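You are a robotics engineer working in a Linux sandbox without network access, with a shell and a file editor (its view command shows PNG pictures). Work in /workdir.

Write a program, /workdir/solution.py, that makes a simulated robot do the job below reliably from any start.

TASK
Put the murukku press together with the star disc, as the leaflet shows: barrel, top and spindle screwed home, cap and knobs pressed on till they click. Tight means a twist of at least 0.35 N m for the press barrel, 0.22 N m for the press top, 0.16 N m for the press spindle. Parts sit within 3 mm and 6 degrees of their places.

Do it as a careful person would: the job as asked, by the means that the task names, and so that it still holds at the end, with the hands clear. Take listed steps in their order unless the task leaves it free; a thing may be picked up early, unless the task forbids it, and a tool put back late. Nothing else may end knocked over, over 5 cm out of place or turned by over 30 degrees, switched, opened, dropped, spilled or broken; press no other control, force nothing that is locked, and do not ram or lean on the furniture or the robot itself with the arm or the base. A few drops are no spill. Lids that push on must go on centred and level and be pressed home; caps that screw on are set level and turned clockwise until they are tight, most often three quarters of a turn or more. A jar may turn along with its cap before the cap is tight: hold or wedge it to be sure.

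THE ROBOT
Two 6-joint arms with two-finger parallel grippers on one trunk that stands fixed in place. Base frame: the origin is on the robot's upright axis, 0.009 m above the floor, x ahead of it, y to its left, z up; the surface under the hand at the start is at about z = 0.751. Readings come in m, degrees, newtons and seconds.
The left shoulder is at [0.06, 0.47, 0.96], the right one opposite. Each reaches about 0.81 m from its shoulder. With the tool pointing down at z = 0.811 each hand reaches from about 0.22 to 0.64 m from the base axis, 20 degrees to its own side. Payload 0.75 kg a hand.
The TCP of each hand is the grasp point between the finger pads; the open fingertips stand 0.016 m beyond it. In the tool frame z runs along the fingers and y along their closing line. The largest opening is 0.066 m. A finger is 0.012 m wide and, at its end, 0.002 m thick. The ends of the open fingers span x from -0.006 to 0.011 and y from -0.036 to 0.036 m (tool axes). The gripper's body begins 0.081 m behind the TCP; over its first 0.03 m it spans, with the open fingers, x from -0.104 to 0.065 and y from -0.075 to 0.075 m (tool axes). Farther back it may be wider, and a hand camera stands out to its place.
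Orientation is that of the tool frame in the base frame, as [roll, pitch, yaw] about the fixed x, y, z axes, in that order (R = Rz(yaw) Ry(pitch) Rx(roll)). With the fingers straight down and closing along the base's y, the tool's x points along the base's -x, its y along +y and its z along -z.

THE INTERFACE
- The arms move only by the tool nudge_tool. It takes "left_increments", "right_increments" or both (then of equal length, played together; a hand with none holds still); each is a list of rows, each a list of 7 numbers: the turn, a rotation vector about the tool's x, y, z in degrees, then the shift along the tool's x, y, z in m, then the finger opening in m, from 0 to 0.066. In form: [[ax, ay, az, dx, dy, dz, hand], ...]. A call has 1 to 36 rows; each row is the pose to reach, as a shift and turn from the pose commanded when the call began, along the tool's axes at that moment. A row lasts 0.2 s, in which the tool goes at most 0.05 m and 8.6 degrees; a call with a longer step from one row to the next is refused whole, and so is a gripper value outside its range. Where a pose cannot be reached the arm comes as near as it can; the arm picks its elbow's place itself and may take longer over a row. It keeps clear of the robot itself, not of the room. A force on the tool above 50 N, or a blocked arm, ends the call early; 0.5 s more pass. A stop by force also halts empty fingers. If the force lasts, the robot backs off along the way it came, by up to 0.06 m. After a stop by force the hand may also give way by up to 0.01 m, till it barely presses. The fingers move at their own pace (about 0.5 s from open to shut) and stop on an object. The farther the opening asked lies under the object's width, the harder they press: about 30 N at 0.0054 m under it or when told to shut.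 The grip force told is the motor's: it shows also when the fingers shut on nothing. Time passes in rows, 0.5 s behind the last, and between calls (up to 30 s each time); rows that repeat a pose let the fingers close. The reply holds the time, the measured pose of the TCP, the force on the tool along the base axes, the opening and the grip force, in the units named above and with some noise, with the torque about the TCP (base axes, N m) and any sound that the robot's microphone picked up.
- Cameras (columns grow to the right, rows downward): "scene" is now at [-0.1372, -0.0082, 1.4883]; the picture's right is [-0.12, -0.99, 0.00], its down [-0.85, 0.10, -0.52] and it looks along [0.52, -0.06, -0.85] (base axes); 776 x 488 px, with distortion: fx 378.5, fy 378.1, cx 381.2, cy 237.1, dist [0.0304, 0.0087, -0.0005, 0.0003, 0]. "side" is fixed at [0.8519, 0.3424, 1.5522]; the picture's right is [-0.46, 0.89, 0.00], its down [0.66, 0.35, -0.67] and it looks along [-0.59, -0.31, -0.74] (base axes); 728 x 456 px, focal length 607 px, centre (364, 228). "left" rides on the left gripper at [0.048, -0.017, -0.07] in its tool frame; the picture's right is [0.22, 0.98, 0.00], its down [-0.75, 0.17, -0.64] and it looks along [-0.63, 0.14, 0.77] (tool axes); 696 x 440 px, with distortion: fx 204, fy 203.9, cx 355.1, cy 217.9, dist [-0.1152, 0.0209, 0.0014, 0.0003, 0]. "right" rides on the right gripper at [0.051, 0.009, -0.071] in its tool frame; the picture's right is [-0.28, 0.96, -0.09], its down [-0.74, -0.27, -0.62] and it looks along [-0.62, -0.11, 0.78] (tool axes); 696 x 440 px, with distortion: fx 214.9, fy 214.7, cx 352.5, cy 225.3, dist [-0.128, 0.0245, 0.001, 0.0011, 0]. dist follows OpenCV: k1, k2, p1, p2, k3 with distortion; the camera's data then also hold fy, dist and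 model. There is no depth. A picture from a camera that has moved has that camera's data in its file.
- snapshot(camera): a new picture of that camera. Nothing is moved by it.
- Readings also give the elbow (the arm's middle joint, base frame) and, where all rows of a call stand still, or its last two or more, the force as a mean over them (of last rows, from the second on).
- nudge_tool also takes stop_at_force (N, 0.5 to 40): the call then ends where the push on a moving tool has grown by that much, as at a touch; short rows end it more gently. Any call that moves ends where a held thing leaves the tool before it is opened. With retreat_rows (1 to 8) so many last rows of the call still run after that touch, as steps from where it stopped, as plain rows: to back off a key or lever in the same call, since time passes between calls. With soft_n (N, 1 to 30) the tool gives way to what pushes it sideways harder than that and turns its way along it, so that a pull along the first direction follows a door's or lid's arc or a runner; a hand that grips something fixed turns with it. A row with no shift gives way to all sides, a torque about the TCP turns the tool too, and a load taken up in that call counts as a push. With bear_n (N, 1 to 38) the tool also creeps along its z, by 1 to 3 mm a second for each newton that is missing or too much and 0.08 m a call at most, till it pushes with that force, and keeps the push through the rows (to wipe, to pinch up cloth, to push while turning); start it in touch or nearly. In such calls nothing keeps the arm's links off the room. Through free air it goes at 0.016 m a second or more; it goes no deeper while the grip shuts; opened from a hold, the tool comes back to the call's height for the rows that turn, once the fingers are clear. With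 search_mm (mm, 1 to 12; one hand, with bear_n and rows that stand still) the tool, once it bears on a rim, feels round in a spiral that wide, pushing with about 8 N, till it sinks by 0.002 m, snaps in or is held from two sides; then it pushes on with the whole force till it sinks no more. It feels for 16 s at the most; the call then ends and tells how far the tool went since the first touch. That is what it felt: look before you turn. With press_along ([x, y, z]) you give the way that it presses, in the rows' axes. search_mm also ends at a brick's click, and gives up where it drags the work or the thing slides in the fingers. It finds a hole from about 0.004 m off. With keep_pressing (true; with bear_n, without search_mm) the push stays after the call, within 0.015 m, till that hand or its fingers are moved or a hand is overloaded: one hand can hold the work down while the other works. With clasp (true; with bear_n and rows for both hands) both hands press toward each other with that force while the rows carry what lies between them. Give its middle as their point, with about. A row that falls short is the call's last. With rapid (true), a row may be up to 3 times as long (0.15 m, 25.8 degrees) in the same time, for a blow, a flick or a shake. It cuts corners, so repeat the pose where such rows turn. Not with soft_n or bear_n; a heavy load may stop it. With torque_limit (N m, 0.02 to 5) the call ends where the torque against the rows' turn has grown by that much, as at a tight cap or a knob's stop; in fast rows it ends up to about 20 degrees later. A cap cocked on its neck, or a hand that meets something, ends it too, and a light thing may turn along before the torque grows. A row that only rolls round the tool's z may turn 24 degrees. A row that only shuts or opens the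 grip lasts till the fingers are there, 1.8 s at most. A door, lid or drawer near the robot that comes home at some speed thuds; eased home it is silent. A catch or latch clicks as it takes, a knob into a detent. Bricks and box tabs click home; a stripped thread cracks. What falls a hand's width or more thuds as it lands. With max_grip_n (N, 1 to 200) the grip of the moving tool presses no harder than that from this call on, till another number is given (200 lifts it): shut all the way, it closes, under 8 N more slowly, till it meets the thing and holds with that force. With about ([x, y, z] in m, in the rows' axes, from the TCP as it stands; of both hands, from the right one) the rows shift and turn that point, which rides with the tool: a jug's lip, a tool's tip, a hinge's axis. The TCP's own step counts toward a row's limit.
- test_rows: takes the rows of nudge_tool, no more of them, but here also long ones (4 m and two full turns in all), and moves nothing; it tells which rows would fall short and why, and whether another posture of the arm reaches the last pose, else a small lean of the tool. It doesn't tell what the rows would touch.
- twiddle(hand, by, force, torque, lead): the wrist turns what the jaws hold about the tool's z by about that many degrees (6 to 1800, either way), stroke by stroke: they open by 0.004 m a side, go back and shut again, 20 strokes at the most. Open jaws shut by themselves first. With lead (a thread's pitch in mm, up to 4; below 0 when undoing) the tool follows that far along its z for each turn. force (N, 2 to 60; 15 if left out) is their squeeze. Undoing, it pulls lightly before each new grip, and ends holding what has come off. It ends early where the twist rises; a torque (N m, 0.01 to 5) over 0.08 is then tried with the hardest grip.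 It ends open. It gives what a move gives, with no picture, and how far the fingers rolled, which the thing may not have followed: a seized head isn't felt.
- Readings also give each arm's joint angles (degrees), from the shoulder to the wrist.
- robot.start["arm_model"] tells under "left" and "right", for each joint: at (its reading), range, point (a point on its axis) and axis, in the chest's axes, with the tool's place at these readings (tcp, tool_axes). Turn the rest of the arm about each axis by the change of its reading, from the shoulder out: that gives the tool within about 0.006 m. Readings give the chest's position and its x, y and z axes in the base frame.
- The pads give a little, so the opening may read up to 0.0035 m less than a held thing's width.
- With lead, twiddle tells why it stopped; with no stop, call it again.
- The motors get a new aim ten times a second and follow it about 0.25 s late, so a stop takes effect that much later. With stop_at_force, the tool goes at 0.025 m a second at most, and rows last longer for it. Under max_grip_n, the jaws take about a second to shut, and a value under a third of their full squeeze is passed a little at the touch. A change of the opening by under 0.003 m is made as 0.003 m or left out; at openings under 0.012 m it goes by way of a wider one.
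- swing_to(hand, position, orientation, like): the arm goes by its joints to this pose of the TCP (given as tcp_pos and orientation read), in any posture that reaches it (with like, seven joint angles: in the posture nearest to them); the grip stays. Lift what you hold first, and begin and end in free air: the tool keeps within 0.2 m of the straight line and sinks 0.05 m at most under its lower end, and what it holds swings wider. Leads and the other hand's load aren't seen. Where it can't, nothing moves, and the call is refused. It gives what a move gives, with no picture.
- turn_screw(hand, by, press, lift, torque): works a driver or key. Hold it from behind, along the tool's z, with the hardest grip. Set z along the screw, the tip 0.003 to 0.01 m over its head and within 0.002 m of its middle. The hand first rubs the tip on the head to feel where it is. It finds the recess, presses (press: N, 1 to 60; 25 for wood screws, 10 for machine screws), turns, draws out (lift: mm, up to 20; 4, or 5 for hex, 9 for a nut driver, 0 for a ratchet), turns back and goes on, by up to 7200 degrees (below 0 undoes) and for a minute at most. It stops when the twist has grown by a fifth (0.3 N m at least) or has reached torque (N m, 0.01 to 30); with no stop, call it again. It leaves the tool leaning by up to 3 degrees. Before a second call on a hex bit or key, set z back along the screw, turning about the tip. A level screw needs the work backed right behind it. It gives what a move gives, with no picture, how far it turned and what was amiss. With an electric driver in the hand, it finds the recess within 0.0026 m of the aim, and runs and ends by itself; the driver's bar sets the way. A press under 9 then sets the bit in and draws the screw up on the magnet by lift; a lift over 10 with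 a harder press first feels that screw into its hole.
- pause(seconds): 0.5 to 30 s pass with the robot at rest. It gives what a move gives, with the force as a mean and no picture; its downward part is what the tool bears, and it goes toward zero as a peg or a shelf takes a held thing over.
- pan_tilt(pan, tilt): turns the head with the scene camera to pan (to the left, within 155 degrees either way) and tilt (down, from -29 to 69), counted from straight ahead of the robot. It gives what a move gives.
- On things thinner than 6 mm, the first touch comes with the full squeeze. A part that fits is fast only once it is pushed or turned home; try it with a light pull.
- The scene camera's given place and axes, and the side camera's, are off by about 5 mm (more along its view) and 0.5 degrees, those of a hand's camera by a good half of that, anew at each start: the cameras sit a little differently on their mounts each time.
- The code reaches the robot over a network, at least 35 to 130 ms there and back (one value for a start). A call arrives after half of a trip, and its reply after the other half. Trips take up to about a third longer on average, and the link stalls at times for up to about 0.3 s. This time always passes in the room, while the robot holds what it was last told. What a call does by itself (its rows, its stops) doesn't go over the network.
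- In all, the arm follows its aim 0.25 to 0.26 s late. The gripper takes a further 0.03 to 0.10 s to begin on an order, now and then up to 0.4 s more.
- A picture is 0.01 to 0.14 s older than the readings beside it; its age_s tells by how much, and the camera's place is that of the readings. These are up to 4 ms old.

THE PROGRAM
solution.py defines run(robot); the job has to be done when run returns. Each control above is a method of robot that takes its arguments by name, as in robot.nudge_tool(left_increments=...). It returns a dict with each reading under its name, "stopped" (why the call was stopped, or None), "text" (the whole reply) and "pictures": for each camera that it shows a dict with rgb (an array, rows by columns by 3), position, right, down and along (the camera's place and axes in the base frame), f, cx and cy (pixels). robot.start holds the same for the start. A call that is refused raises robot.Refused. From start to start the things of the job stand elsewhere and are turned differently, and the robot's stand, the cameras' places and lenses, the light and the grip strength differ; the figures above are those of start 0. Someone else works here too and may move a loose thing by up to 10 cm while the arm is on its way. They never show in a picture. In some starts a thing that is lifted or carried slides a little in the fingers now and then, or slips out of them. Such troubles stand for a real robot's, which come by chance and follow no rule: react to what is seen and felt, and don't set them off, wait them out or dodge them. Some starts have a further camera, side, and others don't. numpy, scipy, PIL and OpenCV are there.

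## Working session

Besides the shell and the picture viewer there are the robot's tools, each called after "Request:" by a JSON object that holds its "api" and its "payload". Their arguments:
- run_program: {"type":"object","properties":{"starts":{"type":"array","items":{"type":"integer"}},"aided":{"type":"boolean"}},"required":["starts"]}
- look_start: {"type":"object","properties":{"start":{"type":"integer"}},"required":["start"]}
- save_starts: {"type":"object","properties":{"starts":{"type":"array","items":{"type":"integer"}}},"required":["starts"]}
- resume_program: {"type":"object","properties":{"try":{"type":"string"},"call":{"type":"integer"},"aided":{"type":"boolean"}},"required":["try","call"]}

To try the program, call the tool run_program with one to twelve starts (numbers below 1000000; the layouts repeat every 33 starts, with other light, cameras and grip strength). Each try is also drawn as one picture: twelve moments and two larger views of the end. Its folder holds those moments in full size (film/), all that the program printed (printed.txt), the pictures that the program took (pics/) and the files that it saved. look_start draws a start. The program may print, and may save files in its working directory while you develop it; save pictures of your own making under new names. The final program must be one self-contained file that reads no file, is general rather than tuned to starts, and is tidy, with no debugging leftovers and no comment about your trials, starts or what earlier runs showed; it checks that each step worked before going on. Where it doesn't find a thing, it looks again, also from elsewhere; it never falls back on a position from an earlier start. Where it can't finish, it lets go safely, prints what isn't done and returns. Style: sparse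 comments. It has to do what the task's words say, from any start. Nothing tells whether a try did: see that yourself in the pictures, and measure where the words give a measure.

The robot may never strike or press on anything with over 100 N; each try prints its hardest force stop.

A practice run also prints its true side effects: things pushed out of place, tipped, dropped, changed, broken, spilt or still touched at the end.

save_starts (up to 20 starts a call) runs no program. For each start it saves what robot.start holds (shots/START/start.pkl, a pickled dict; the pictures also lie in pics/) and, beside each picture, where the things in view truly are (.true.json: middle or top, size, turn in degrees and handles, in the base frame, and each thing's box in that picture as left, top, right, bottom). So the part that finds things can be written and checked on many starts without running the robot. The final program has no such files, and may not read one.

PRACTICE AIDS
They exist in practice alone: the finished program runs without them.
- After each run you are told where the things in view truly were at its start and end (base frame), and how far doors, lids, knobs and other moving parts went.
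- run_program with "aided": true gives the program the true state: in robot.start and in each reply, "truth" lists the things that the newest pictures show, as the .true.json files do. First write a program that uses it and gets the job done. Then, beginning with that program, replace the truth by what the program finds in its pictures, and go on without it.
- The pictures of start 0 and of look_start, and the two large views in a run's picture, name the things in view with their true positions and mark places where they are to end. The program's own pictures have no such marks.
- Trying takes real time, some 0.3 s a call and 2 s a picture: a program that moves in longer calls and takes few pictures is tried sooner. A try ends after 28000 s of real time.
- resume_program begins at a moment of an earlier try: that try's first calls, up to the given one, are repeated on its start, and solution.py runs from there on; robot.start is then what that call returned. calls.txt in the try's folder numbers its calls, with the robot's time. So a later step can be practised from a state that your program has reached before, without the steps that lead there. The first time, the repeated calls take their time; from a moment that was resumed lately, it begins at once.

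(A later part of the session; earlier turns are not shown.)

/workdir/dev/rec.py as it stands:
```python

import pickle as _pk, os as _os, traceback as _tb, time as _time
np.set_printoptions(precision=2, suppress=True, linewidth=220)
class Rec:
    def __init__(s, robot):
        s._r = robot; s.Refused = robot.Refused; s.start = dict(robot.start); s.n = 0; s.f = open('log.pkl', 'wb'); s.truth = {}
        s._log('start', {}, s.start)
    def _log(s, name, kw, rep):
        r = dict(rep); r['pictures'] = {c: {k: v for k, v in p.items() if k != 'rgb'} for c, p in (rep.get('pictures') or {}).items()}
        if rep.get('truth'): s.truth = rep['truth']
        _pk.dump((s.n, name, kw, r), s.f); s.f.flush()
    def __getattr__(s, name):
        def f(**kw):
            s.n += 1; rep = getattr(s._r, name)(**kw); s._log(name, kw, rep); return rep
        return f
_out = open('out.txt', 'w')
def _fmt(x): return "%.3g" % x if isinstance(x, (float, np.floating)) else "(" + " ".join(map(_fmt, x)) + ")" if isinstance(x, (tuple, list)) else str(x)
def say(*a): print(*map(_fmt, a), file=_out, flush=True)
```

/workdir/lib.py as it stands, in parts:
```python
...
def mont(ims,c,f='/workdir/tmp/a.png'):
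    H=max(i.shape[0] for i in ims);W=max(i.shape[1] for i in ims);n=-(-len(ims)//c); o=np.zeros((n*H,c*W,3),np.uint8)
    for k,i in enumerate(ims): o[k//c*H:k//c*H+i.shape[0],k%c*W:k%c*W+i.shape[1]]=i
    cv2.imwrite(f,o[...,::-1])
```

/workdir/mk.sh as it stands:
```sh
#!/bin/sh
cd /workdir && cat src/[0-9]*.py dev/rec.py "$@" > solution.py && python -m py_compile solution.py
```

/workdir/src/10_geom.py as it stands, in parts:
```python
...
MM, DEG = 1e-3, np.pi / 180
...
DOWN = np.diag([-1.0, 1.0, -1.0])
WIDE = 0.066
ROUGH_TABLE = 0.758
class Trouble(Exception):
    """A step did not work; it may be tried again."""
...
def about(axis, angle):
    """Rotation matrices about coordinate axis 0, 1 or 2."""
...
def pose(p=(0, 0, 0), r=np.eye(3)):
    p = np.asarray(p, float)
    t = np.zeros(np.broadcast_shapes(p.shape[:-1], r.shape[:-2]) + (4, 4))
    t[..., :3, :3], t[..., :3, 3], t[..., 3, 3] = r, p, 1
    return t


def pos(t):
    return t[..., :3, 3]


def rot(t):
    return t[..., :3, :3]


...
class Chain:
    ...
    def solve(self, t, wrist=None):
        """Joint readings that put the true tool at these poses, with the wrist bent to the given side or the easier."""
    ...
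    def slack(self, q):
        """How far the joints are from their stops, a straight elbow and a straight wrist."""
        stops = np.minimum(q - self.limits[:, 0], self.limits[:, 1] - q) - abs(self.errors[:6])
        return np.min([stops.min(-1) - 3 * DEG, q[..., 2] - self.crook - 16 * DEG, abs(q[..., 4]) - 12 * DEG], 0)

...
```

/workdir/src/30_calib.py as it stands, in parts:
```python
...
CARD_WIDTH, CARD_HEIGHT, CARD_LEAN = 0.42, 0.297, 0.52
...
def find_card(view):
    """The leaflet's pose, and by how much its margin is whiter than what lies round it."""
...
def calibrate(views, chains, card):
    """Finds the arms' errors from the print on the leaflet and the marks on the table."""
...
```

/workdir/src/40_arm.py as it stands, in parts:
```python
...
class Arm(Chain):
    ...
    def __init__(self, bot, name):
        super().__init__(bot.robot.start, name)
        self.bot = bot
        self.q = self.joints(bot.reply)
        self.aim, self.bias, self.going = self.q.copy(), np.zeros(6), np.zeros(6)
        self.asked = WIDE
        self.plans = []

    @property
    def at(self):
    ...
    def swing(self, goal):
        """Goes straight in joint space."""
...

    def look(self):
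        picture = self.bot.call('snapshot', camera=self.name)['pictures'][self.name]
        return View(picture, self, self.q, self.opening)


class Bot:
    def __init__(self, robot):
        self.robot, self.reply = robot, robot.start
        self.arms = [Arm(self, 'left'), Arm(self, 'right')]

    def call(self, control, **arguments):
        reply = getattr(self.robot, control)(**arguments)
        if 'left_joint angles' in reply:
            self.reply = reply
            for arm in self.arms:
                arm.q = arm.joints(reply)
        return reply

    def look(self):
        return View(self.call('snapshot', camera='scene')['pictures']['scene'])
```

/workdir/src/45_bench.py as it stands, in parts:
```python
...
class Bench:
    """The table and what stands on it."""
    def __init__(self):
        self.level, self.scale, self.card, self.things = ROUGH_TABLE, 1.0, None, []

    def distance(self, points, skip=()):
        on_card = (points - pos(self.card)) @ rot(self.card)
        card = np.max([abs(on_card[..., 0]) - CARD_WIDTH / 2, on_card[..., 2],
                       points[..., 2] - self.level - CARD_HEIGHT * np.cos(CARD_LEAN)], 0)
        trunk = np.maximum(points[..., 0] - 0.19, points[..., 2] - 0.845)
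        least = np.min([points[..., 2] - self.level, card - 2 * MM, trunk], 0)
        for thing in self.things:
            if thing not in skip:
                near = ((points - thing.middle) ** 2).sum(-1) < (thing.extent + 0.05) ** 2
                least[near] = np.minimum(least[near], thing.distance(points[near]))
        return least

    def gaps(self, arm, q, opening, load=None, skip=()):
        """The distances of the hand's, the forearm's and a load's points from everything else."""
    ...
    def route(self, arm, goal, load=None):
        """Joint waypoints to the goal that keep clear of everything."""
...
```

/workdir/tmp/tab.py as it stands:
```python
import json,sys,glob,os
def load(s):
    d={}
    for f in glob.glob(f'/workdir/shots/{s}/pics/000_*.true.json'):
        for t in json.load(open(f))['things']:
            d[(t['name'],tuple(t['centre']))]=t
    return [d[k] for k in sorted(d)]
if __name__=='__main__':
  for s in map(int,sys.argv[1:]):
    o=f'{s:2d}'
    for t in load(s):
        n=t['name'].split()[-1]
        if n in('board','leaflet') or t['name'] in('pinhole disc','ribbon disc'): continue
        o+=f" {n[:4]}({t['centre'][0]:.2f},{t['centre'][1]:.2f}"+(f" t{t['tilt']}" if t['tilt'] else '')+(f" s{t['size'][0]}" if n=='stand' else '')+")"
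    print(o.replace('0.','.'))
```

View /workdir/start0/pics/000_scene.png

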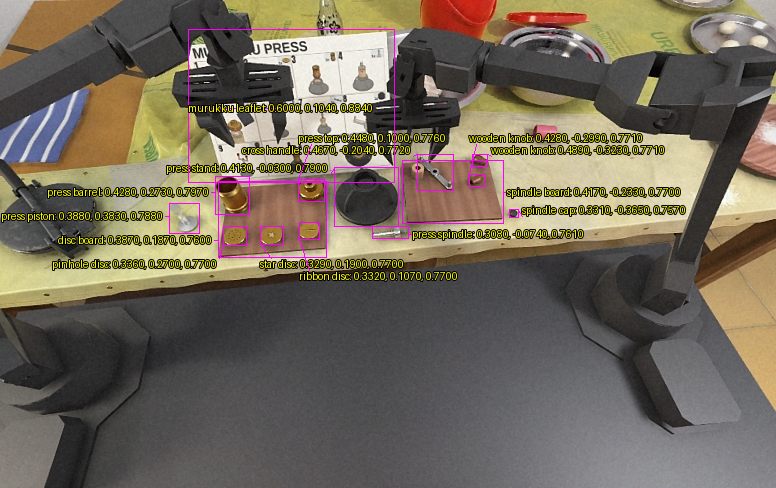

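```bash
cd /workdir && python tmp/tab.py $(seq 0 19); python -c "
from lib import *
for s in range(20):
    T=truth_of(s); print(s,[(t['name'].split()[0],np.round(t['centre'][:2],2).tolist(),t['yaw']) for t in T if 'leaf' in t['name'] or 'board' in t['name']])
print(truth_of(0)[0])
"; grep -l calibrate tmp/*.py dev/*.py; cat tmp/mkinit.py
```

```text
 0 hand(.47,-.20) barr(.43,.27) pist(.39,.38) spin(.31,-.07 t84) stan(.41,-.03 s.151) top(.45,.10) cap(.33,-.36) disc(.33,.19) knob(.43,-.30 t90) knob(.49,-.32 t90)
 1 hand(.42,-.09) barr(.47,.38 t84) pist(.47,.28) spin(.38,-.28 t74) stan(.41,.06 s.158) top(.47,.20) cap(.46,-.32) disc(.38,.28) knob(.35,-.05 t90) knob(.47,-.25 t90)
 2 hand(.56,-.28) barr(.37,.41 t93) pist(.44,.28) spin(.44,-.36 t84) stan(.43,.03 s.147) top(.45,.17) cap(.34,-.04) disc(.35,.22) knob(.33,.07 t90) knob(.56,-.17 t90)
 3 hand(.47,-.25) barr(.48,.31 t93) pist(.45,.17) spin(.48,-.20 t84) stan(.42,-.05 s.151) top(.46,.08) cap(.31,.02) disc(.38,.16) knob(.27,-.35 t180) knob(.32,-.41 t82)
 4 hand(.52,-.41) barr(.48,.16 t93) pist(.49,.08) spin(.44,-.36 t74) stan(.51,-.15 s.152) top(.54,-.01) cap(.56,-.52) disc(.42,.06) knob(.48,-.32 t90) knob(.49,-.35)
 5 hand(.63,-.40) barr(.49,.27 t93) pist(.47,.10) spin(.36,-.12 t84) stan(.46,-.08 s.141) top(.46,.04) cap(.35,-.05) disc(.38,.11) knob(.39,-.28 t107) knob(.51,-.19 t90)
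 6 bowl(.74,-.20) hand(.42,-.31 t7) barr(.50,.30) pist(.49,.22) spin(.31,-.15 t76) stan(.42,.03 s.151) top(.45,.17) cap(.31,.22) disc(.37,.25) knob(.28,-.30 t90) knob(.52,-.28 t90)
 7 hand(.41,-.42 t5) barr(.45,.33 t85) pist(.47,.24) spin(.55,-.31 t95) stan(.43,-.03 s.146) top(.47,.11) cap(.34,-.38) disc(.36,.18) knob(.37,-.33 t90) knob(.43,-.17 t90)
 8 bowl(.69,-.38) hand(.37,-.47) barr(.47,.25 t93) pist(.48,.10) spin(.38,-.29 t84) stan(.39,-.13 s.149) top(.44,.02) cap(.26,-.25) disc(.36,.09) knob(.27,-.14 t82) knob(.30,-.38 t90)
 9 hand(.56,-.35) barr(.49,.23 t93) pist(.51,.37) spin(.38,-.39 t84) stan(.47,-.01 s.151) top(.51,.12) cap(.34,-.30) disc(.41,.22) knob(.34,.01 t90) knob(.59,-.14 t90)
10 hand(.63,-.20) barr(.40,.41 t93) pist(.48,.27) spin(.46,-.27 t84) stan(.51,.05 s.147) top(.49,.20) cap(.51,-.36) disc(.40,.25) knob(.42,-.11 t90) knob(.56,-.24 t90)
11 hand(.48,-.25) barr(.37,.43 t100) pist(.31,.07) spin(.55,-.07 t94) stan(.42,.08 s.162) top(.39,.23) cap(.57,-.13) disc(.30,.30) knob(.45,-.20 t90) knob(.58,-.18 t90)
12 hand(.38,-.17 t11) barr(.36,.40 t93) pist(.43,.31) spin(.48,-.10 t84) stan(.43,.03 s.154) top(.45,.17) cap(.53,-.07) disc(.36,.24) knob(.51,-.28 t90) knob(.63,-.23 t90)
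13 hand(.34,-.46) barr(.52,.18 t93) pist(.50,.10) spin(.35,-.09 t84) stan(.45,-.12 s.148) top(.52,.04) cap(.51,-.46) disc(.43,.11) knob(.30,-.26 t90) knob(.38,-.27 t90)
14 hand(.34,-.29) barr(.51,.24 t93) pist(.47,.11) spin(.39,-.38 t84) stan(.40,-.09 s.145) top(.47,.03) cap(.50,-.25) disc(.39,.11) knob(.41,-.45 t90) knob(.55,-.26 t90)
15 hand(.30,-.48) barr(.48,.11) pist(.41,.23) spin(.44,-.28 t74) stan(.41,-.15 s.143) top(.46,-.02) cap(.40,-.34) disc(.37,.05) knob(.30,-.28 t90) knob(.34,-.54 t90)
16 hand(.67,-.28) barr(.48,.32 t93) pist(.53,.16) spin(.48,-.27 t96) stan(.54,-.04 s.156) top(.56,.09) cap(.43,-.08) disc(.44,.15) knob(.50,-.18 t90) knob(.54,-.40 t82)
17 hand(.52,-.38) barr(.50,.33 t93) pist(.50,.10) spin(.68,-.21 t84) stan(.52,-.06 s.144) top(.35,.30) cap(.52,-.32) disc(.41,.15) knob(.47,-.29 t113) knob(.69,-.31 t90)
18 hand(.51,-.40) barr(.49,.29 t93) pist(.48,.13) spin(.53,-.33 t95) stan(.43,-.11 s.146) top(.47,.05) cap(.39,-.49) disc(.38,.12) knob(.32,-.14 t82) knob(.36,-.33 t90)
19 hand(.47,-.34) barr(.53,.26 t93) pist(.52,.17) spin(.33,-.39 t95) stan(.46,-.03 s.15) top(.49,.10) cap(.47,-.17) disc(.41,.20) knob(.39,-.37 t90) knob(.54,-.24 t90)
0 [('disc', [0.39, 0.19], -92.0), ('murukku', [0.6, 0.1], -90.0), ('spindle', [0.42, -0.23], -94.0)]
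1 [('disc', [0.42, 0.27], -95.0), ('murukku', [0.62, 0.17], -92.0), ('spindle', [0.42, -0.16], -99.0)]
2 [('disc', [0.39, 0.22], -80.0), ('murukku', [0.61, 0.16], -81.0), ('spindle', [0.48, -0.2], -92.0)]
3 [('disc', [0.43, 0.16], -95.0), ('murukku', [0.62, 0.05], -95.0), ('spindle', [0.4, -0.28], -100.0)]
4 [('disc', [0.47, 0.07], -83.0), ('murukku', [0.69, 0.01], -82.0), ('spindle', [0.54, -0.36], -74.0)]
5 [('disc', [0.42, 0.12], -82.0), ('murukku', [0.63, 0.05], -82.0), ('spindle', [0.49, -0.32], -86.0)]
6 [('disc', [0.43, 0.24], -95.0), ('murukku', [0.62, 0.13], -95.0), ('spindle', [0.39, -0.19], -96.0)]
7 [('disc', [0.41, 0.19], -87.0), ('murukku', [0.62, 0.1], -88.0), ('spindle', [0.45, -0.27], -85.0)]
8 [('disc', [0.42, 0.08], -101.0), ('murukku', [0.6, -0.04], -101.0), ('spindle', [0.36, -0.36], -111.0)]
9 [('disc', [0.46, 0.22], -90.0), ('murukku', [0.66, 0.12], -90.0), ('spindle', [0.46, -0.22], -90.0)]
10 [('disc', [0.45, 0.26], -78.0), ('murukku', [0.67, 0.21], -78.0), ('spindle', [0.56, -0.15], -88.0)]
11 [('disc', [0.36, 0.3], -82.0), ('murukku', [0.58, 0.23], -80.0), ('spindle', [0.44, -0.14], -80.0)]
12 [('disc', [0.42, 0.25], -86.0), ('murukku', [0.63, 0.17], -84.0), ('spindle', [0.49, -0.19], -81.0)]
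13 [('disc', [0.48, 0.1], -100.0), ('murukku', [0.65, -0.03], -100.0), ('spindle', [0.41, -0.32], -90.0)]
14 [('disc', [0.44, 0.1], -96.0), ('murukku', [0.64, -0.01], -95.0), ('spindle', [0.41, -0.31], -97.0)]
15 [('disc', [0.42, 0.05], -90.0), ('murukku', [0.62, -0.05], -91.0), ('spindle', [0.43, -0.38], -98.0)]
16 [('disc', [0.49, 0.16], -78.0), ('spindle', [0.58, -0.26], -88.0)]
17 [('disc', [0.45, 0.15], -75.0), ('murukku', [0.67, 0.11], -75.0), ('spindle', [0.56, -0.28], -83.0)]
18 [('disc', [0.43, 0.12], -88.0), ('murukku', [0.63, 0.02], -88.0), ('spindle', [0.43, -0.32], -78.0)]
19 [('disc', [0.47, 0.19], -98.0), ('murukku', [0.65, 0.06], -98.0), ('spindle', [0.4, -0.27], -91.0)]
{'name': 'cross handle', 'centre': [0.467, -0.204, 0.772], 'size': [0.123, 0.022, 0.024], 'yaw': 30.0, 'tilt': 0, 'foot_top_z': [0.759, 0.784], 'box': [121, 90, 190, 163]}
tmp/t1.py
from tmp.shape import *
for st in range(3):
    V,ch=load6(st); A=init(st,V); out=[]; off=MM*np.array([[4,.8,.5],[-1.5,-3.4,1.5],[7,.3,0]][st])
    for th in A:
        n=th.fitted(th.vs,2*MM,(5 if th.t['tilt'] or th.kind=='handle' else .2)*DEG,others=[o for o in A if o is not th]); out.append(n)
        if th.t['tilt'] and th.kind!='handle': z=axis_of(n.at); y=unit(np.cross(Z,z)); n.at[:3,:3]=np.c_[np.cross(y,z),y,z]
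        print(st,n.kind,(n.middle-th.c)/MM,np.array([n.match(v)[0] for v in th.vs]))
    lv=pos([t for t in out if t.kind=='stand'][0].at)[2]
    for t in truth_of(st):
        c=np.array(t['centre'])+off
        if 'board' in t['name']: out.append(Thing('tray' if 'disc' in t['name'] else 'board',pose([*c[:2],lv],about(2,t['yaw']*DEG)),SC[st]))
        if t['name'][:3] in('pin','rib'): out.append(Thing('disc',pose(c-.00125*Z),SC[st]))
        if 'leaf' in t['name']: y=(t['yaw']+90)*DEG; card=card_pose(c[0]-.09*np.cos(y),c[1]-.09*np.sin(y),y,lv)
    pickle.dump(dict(st=st,level=lv,card=card,things=[(t.kind,t.at,t.scale) for t in out]),open(f'tmp/init{st}.pkl','wb')); print(lv)
```

```bash
cd /workdir && python - <<'E'
import re
p='src/45_bench.py'; s=open(p).read()
s=s.replace("""        self.level, self.scale, self.card, self.things = ROUGH_TABLE, 1.0, None, []
""","""        self.level, self.scale, self.card, self.things = ROUGH_TABLE, 1.0, None, []
        self.unseen = 0.12
""")
s=s.replace("points[..., 2] - self.level - CARD_HEIGHT * np.cos(CARD_LEAN)], 0)","points[..., 2] - pos(self.card)[2] - CARD_HEIGHT * np.cos(CARD_LEAN)], 0)")
s=s.replace("least = np.min([points[..., 2] - self.level, card","least = np.min([points[..., 2] - self.level - self.unseen, card")
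open(p,'w').write(s)
p='src/40_arm.py'; s=open(p).read()
s=s.replace("""    def look(self):
        picture = self.bot.call('snapshot', camera=self.name)""","""    def look(self):
        if not self.bot.still:
            self.bot.call('pause', seconds=0.5)
        picture = self.bot.call('snapshot', camera=self.name)""")
s=s.replace("""        self.plans = []
""","""        self.plans = []
        self.parked = self.solve(pose([0.3, 0.5 * self.side, 1.08], DOWN))
""")
s=s.replace("""        self.robot, self.reply = robot, robot.start
""","""        self.robot, self.reply, self.still = robot, robot.start, True
""")
s=s.replace("""            self.reply = reply
""","""            self.reply, self.still = reply, control != 'swing_to'
""")
open(p,'w').write(s)
E
cat > src/50_survey.py <<'E'


# ---------------------------------------------------------------- looking round

def look_for_card(bot):
    for pan, tilt in ((0, 47), (15, 40), (-15, 40), (0, 55)):
        bot.call('pan_tilt', pan=pan, tilt=tilt)
        bot.call('pause', seconds=0.5)
        view = bot.look()
        card, contrast = find_card(view)
        if contrast > 12:
            return view, card
    raise Trouble('the leaflet is not to be seen')


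def sweep(bench, arm, chance, count):
    """Pictures of this arm's side of the table, from postures that differ in every joint."""
    views, tries = [], 60
    for across in np.linspace(0.44, -0.04, count):
        spot = pos(bench.card) + rot(bench.card)[:, 0] * (0.12 - arm.side * across)
        p = spot + chance.uniform([-0.25, 0, 0.16], [0.02, 0, 0.21], (tries, 3))
        heading = np.arctan2(*(pos(bench.card) + 0.1 * X - p).T[1::-1])
        yaw, lean, roll = chance.uniform([-50, -38, -30], [50, 20, 30], (tries, 3)).T * DEG
        q = arm.solve(pose(p, about(2, 0.7 * heading + yaw) @ about(1, -lean) @ about(0, roll) @ DOWN), 1)
        free = (arm.slack(q) > 5 * DEG) & (bench.gaps(arm, q, WIDE).min(1) > 0.03)
        if free.any():
            for via in bench.route(arm, q[free.argmax()]):
                arm.swing(via)
            views.append(arm.look())
    for via in bench.route(arm, arm.parked):
        arm.swing(via)
    return views
E
cat > dev/s1.py <<'E'
def run(robot):
    robot = Rec(robot); bot = Bot(robot); bench = Bench()
    for a in bot.arms: a.swing(a.parked)
    head, bench.card = look_for_card(bot); say('card', pos(bench.card), find_card(head)[1])
    chance = np.random.default_rng(0); views = [head]
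    for a in bot.arms: views += sweep(bench, a, chance, 13)
    t = _time.process_time(); c, tb, n = calibrate(views, bot.arms, bench.card)
    say(len(views), len(c), len(tb), n, 'cpu', t, _time.process_time(), 'clock', bot.reply['clock'])
    for a in bot.arms: say(a.errors[:6] / DEG, a.errors[6:12] / MM)
    import resource; say('MB', resource.getrusage(0).ru_maxrss / 1e3)
E
./mk.sh dev/s1.py
```

```text
(no output)
```

Request:
{"api": "run_program", "payload": {"starts": [8,17]}}

```text
start 8: the program ran to its end; ended at 86 s after 85 calls; force stops 0; side effects: none; picture: runs/025_start8/film.png
truly, at the start (base frame, m): press stand middle [0.388, -0.134, 0.79], turned -87.0 degrees; star disc middle [0.363, 0.091, 0.771], turned 78.0 degrees; press piston middle [0.477, 0.105, 0.796], turned -35.0 degrees; cross handle middle [0.369, -0.475, 0.772], turned -68.0 degrees; press barrel middle [0.466, 0.252, 0.779], turned 165.0 degrees; press top middle [0.437, 0.024, 0.776], turned 55.0 degrees; press spindle middle [0.377, -0.287, 0.77], turned -104.0 degrees; spindle cap middle [0.255, -0.251, 0.758], turned -67.0 degrees; wooden knob middle [0.272, -0.135, 0.764], turned -131.0 degrees; wooden knob middle [0.302, -0.378, 0.772], turned 25.0 degrees; ribbon disc middle [0.349, 0.019, 0.771], turned -101.0 degrees; pinhole disc middle [0.377, 0.17, 0.771], turned -101.0 degrees; disc board middle [0.415, 0.085, 0.761], turned -101.0 degrees; spindle board middle [0.357, -0.36, 0.771], turned -111.0 degrees; murukku leaflet middle [0.598, -0.041, 0.885], turned -101.0 degrees; big kneading bowl middle [0.69, -0.376, 0.812], turned -101.0 degrees
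truly, at the end (base frame, m): press stand middle [0.388, -0.134, 0.79], turned -87.0 degrees; star disc middle [0.363, 0.091, 0.771], turned 78.0 degrees; press piston middle [0.477, 0.105, 0.796], turned -35.0 degrees; cross handle middle [0.369, -0.475, 0.772], turned -68.0 degrees; press barrel middle [0.466, 0.252, 0.779], turned 165.0 degrees; press top middle [0.437, 0.024, 0.776], turned 55.0 degrees; press spindle middle [0.377, -0.287, 0.77], turned -104.0 degrees; spindle cap middle [0.255, -0.251, 0.758], turned -67.0 degrees; wooden knob middle [0.272, -0.135, 0.764], turned -131.0 degrees; wooden knob middle [0.302, -0.378, 0.772], turned 25.0 degrees; spindle board middle [0.357, -0.36, 0.771], turned -111.0 degrees; press lever middle [0.561, 0.508, 0.82], turned to -0.0 degrees (shut 0.0, open 140.0); bottle cap middle [0.436, -0.642, 0.771], turned -19.0 degrees; press plate middle [0.539, 0.536, 0.786], turned to -0.0 degrees (shut 0.0, open 112.0); puri press middle [0.539, 0.537, 0.786], turned -143.0 degrees
truly, parts that move: press lever turns from 0 (shut) to 140 (open) degrees: -0 at the start, -0 to -0 on the way, -0 at the end; press plate turns from 0 (shut) to 112 (open) degrees: -0 at the start, -0 to -0 on the way, -0 at the end

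start 17: the program ran to its end; ended at 83 s after 85 calls; force stops 0; side effects: none; picture: runs/025_start17/film.png
truly, at the start (base frame, m): press stand middle [0.516, -0.059, 0.806], turned -69.0 degrees; star disc middle [0.405, 0.146, 0.787], turned 113.0 degrees; press piston middle [0.502, 0.098, 0.812], turned 91.0 degrees; cross handle middle [0.516, -0.383, 0.789], turned 39.0 degrees; press barrel middle [0.497, 0.327, 0.795], turned -99.0 degrees; press top middle [0.346, 0.301, 0.785], turned 22.0 degrees; press spindle middle [0.679, -0.207, 0.779], turned 176.0 degrees; spindle cap middle [0.519, -0.32, 0.783], turned -26.0 degrees; wooden knob middle [0.466, -0.292, 0.784], turned -177.0 degrees; wooden knob middle [0.689, -0.312, 0.78], turned -85.0 degrees; ribbon disc middle [0.426, 0.067, 0.787], turned -75.0 degrees; pinhole disc middle [0.388, 0.215, 0.787], turned -75.0 degrees; disc board middle [0.452, 0.153, 0.777], turned -75.0 degrees; spindle board middle [0.559, -0.282, 0.788], turned -83.0 degrees; murukku leaflet middle [0.667, 0.108, 0.902], turned -75.0 degrees
truly, at the end (base frame, m): press stand middle [0.516, -0.059, 0.806], turned -69.0 degrees; star disc middle [0.405, 0.146, 0.787], turned 113.0 degrees; press piston middle [0.502, 0.098, 0.812], turned 91.0 degrees; cross handle middle [0.516, -0.383, 0.789], turned 39.0 degrees; press barrel middle [0.497, 0.327, 0.795], turned -99.0 degrees; press top middle [0.346, 0.301, 0.785], turned 22.0 degrees; press spindle middle [0.679, -0.207, 0.779], turned 176.0 degrees; spindle cap middle [0.519, -0.32, 0.783], turned -26.0 degrees; wooden knob middle [0.466, -0.292, 0.784], turned -177.0 degrees; wooden knob middle [0.689, -0.312, 0.78], turned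 -85.0 degrees; press lever middle [0.388, 0.58, 0.837], turned to -0.0 degrees (shut 0.0, open 140.0); press plate middle [0.359, 0.599, 0.803], turned to -0.0 degrees (shut 0.0, open 112.0); puri press middle [0.359, 0.6, 0.803], turned -125.0 degrees; pinhole disc middle [0.388, 0.215, 0.787], turned -75.0 degrees
truly, parts that move: press lever turns from 0 (shut) to 140 (open) degrees: -0 at the start, -0 to -0 on the way, -0 at the end; press plate turns from 0 (shut) to 112 (open) degrees: -0 at the start, -0 to -0 on the way, -0 at the end
```

```bash
cd /workdir && cat runs/025_start*/out.txt; python -c "
from lib import *
fs=sorted(_g.glob('runs/025_start8/pics/*.png')); print(len(fs), [os.path.basename(f) for f in fs[:8]])
ims=[cv2.resize(cv2.imread(f)[...,::-1],(348,220),interpolation=cv2.INTER_AREA) for f in fs if not os.path.basename(f).startswith('000')]
mont(ims,5)
"
```

```text
card [0.57 0.09 0.76] 27.7
27 476 72 [385 111 286 414  48  18 138  23 137 154 144 442 296  26   3  86 207 199  77 230 226  20  17  21  60 413 209] cpu 2.25 7.97 clock 83.1
[-0.65  0.04  0.37  2.17 -0.62 -2.02] [ 0.36 -1.2   0.97  1.55 -0.91 -2.93]
[ 0.45  0.25 -0.26 -1.21 -0.81  1.9 ] [-2.63  0.66  0.89 -0.99 -1.07  5.19]
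MB 411
card [ 0.49 -0.02  0.76] 49.5
27 492 63 [422 161 409 417  51  71 177   4 171 130 127  48 308  43   0  46 177 191   0 231 260  12 255 106 255 254 147] cpu 2.21 8.4 clock 86.1
[-0.4  -0.37  0.08  1.9   0.51 -0.16] [-2.79 -0.64 -3.52 -0.47  1.94 -1.89]
[-0.5  -0.06 -0.56  1.86  3.46 -2.28] [ 6.56 -0.54 -0.71  6.03  3.24 -3.77]
MB 411Traceback (most recent call last):
  File "<string>", line 3, in <module>
    fs=sorted(_g.glob('runs/025_start8/pics/*.png')); print(len(fs), [os.path.basename(f) for f in fs[:8]])
              ^^
NameError: name '_g' is not defined
```

View /workdir/tmp/a.png

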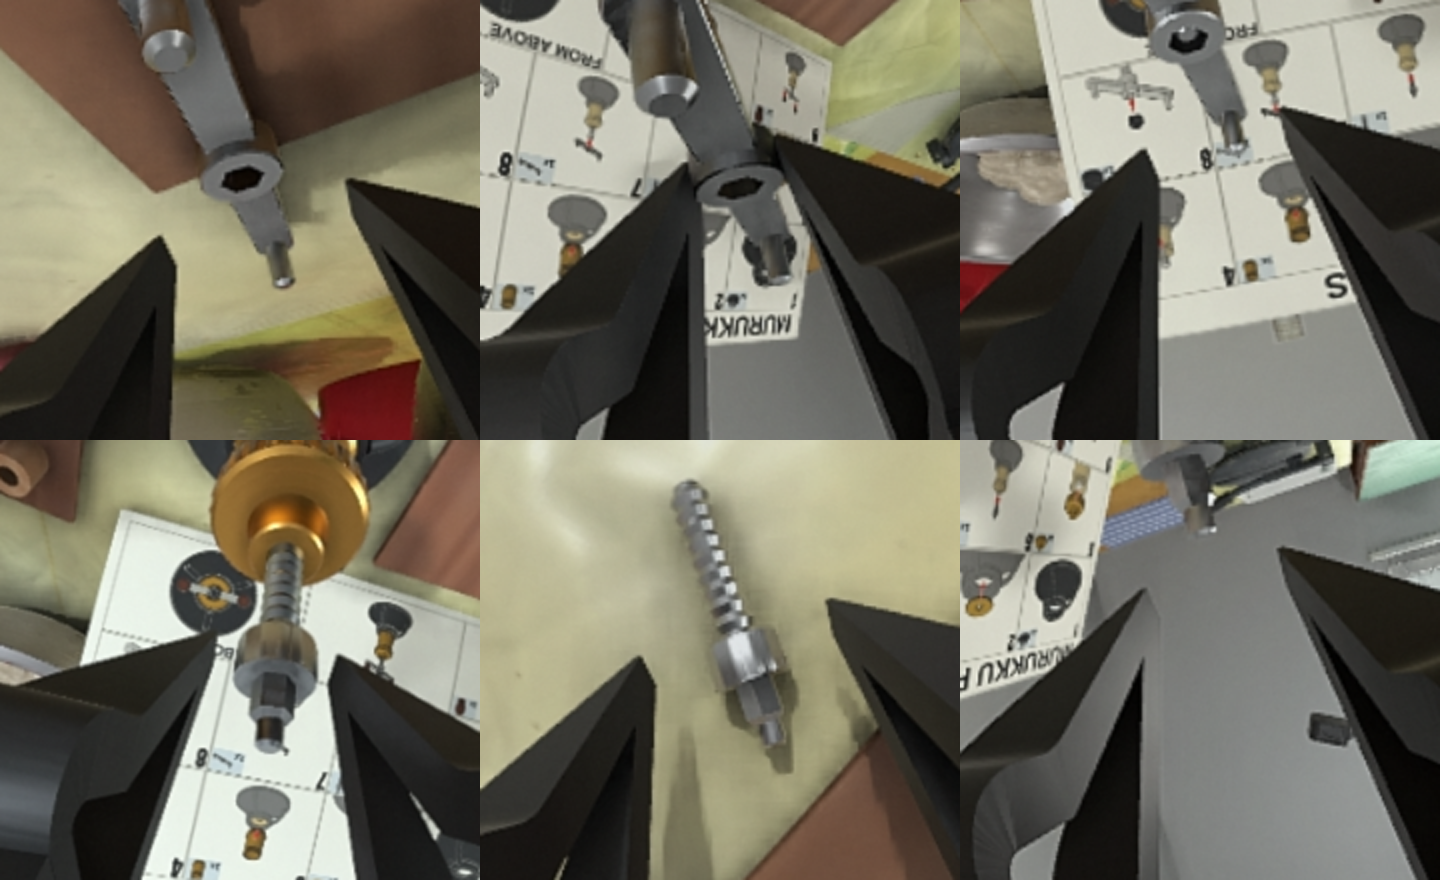

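```bash
cd /workdir && python -c "
from lib import *
import glob
fs=sorted(glob.glob('runs/025_start8/pics/*.png')); print(len(fs), [os.path.basename(f) for f in fs[:8]])
ims=[cv2.resize(cv2.imread(f)[::-1 if 'scene' not in f else 1,::-1 if 'scene' not in f else 1,::-1],(313,198),interpolation=cv2.INTER_AREA) for f in fs if not os.path.basename(f).startswith('000')]
mont(ims,5)
"
```

```text
31 ['000_left.png', '000_right.png', '000_scene.png', '000_side.png', '006_scene.png', '009_left.png', '013_left.png', '016_left.png']
```

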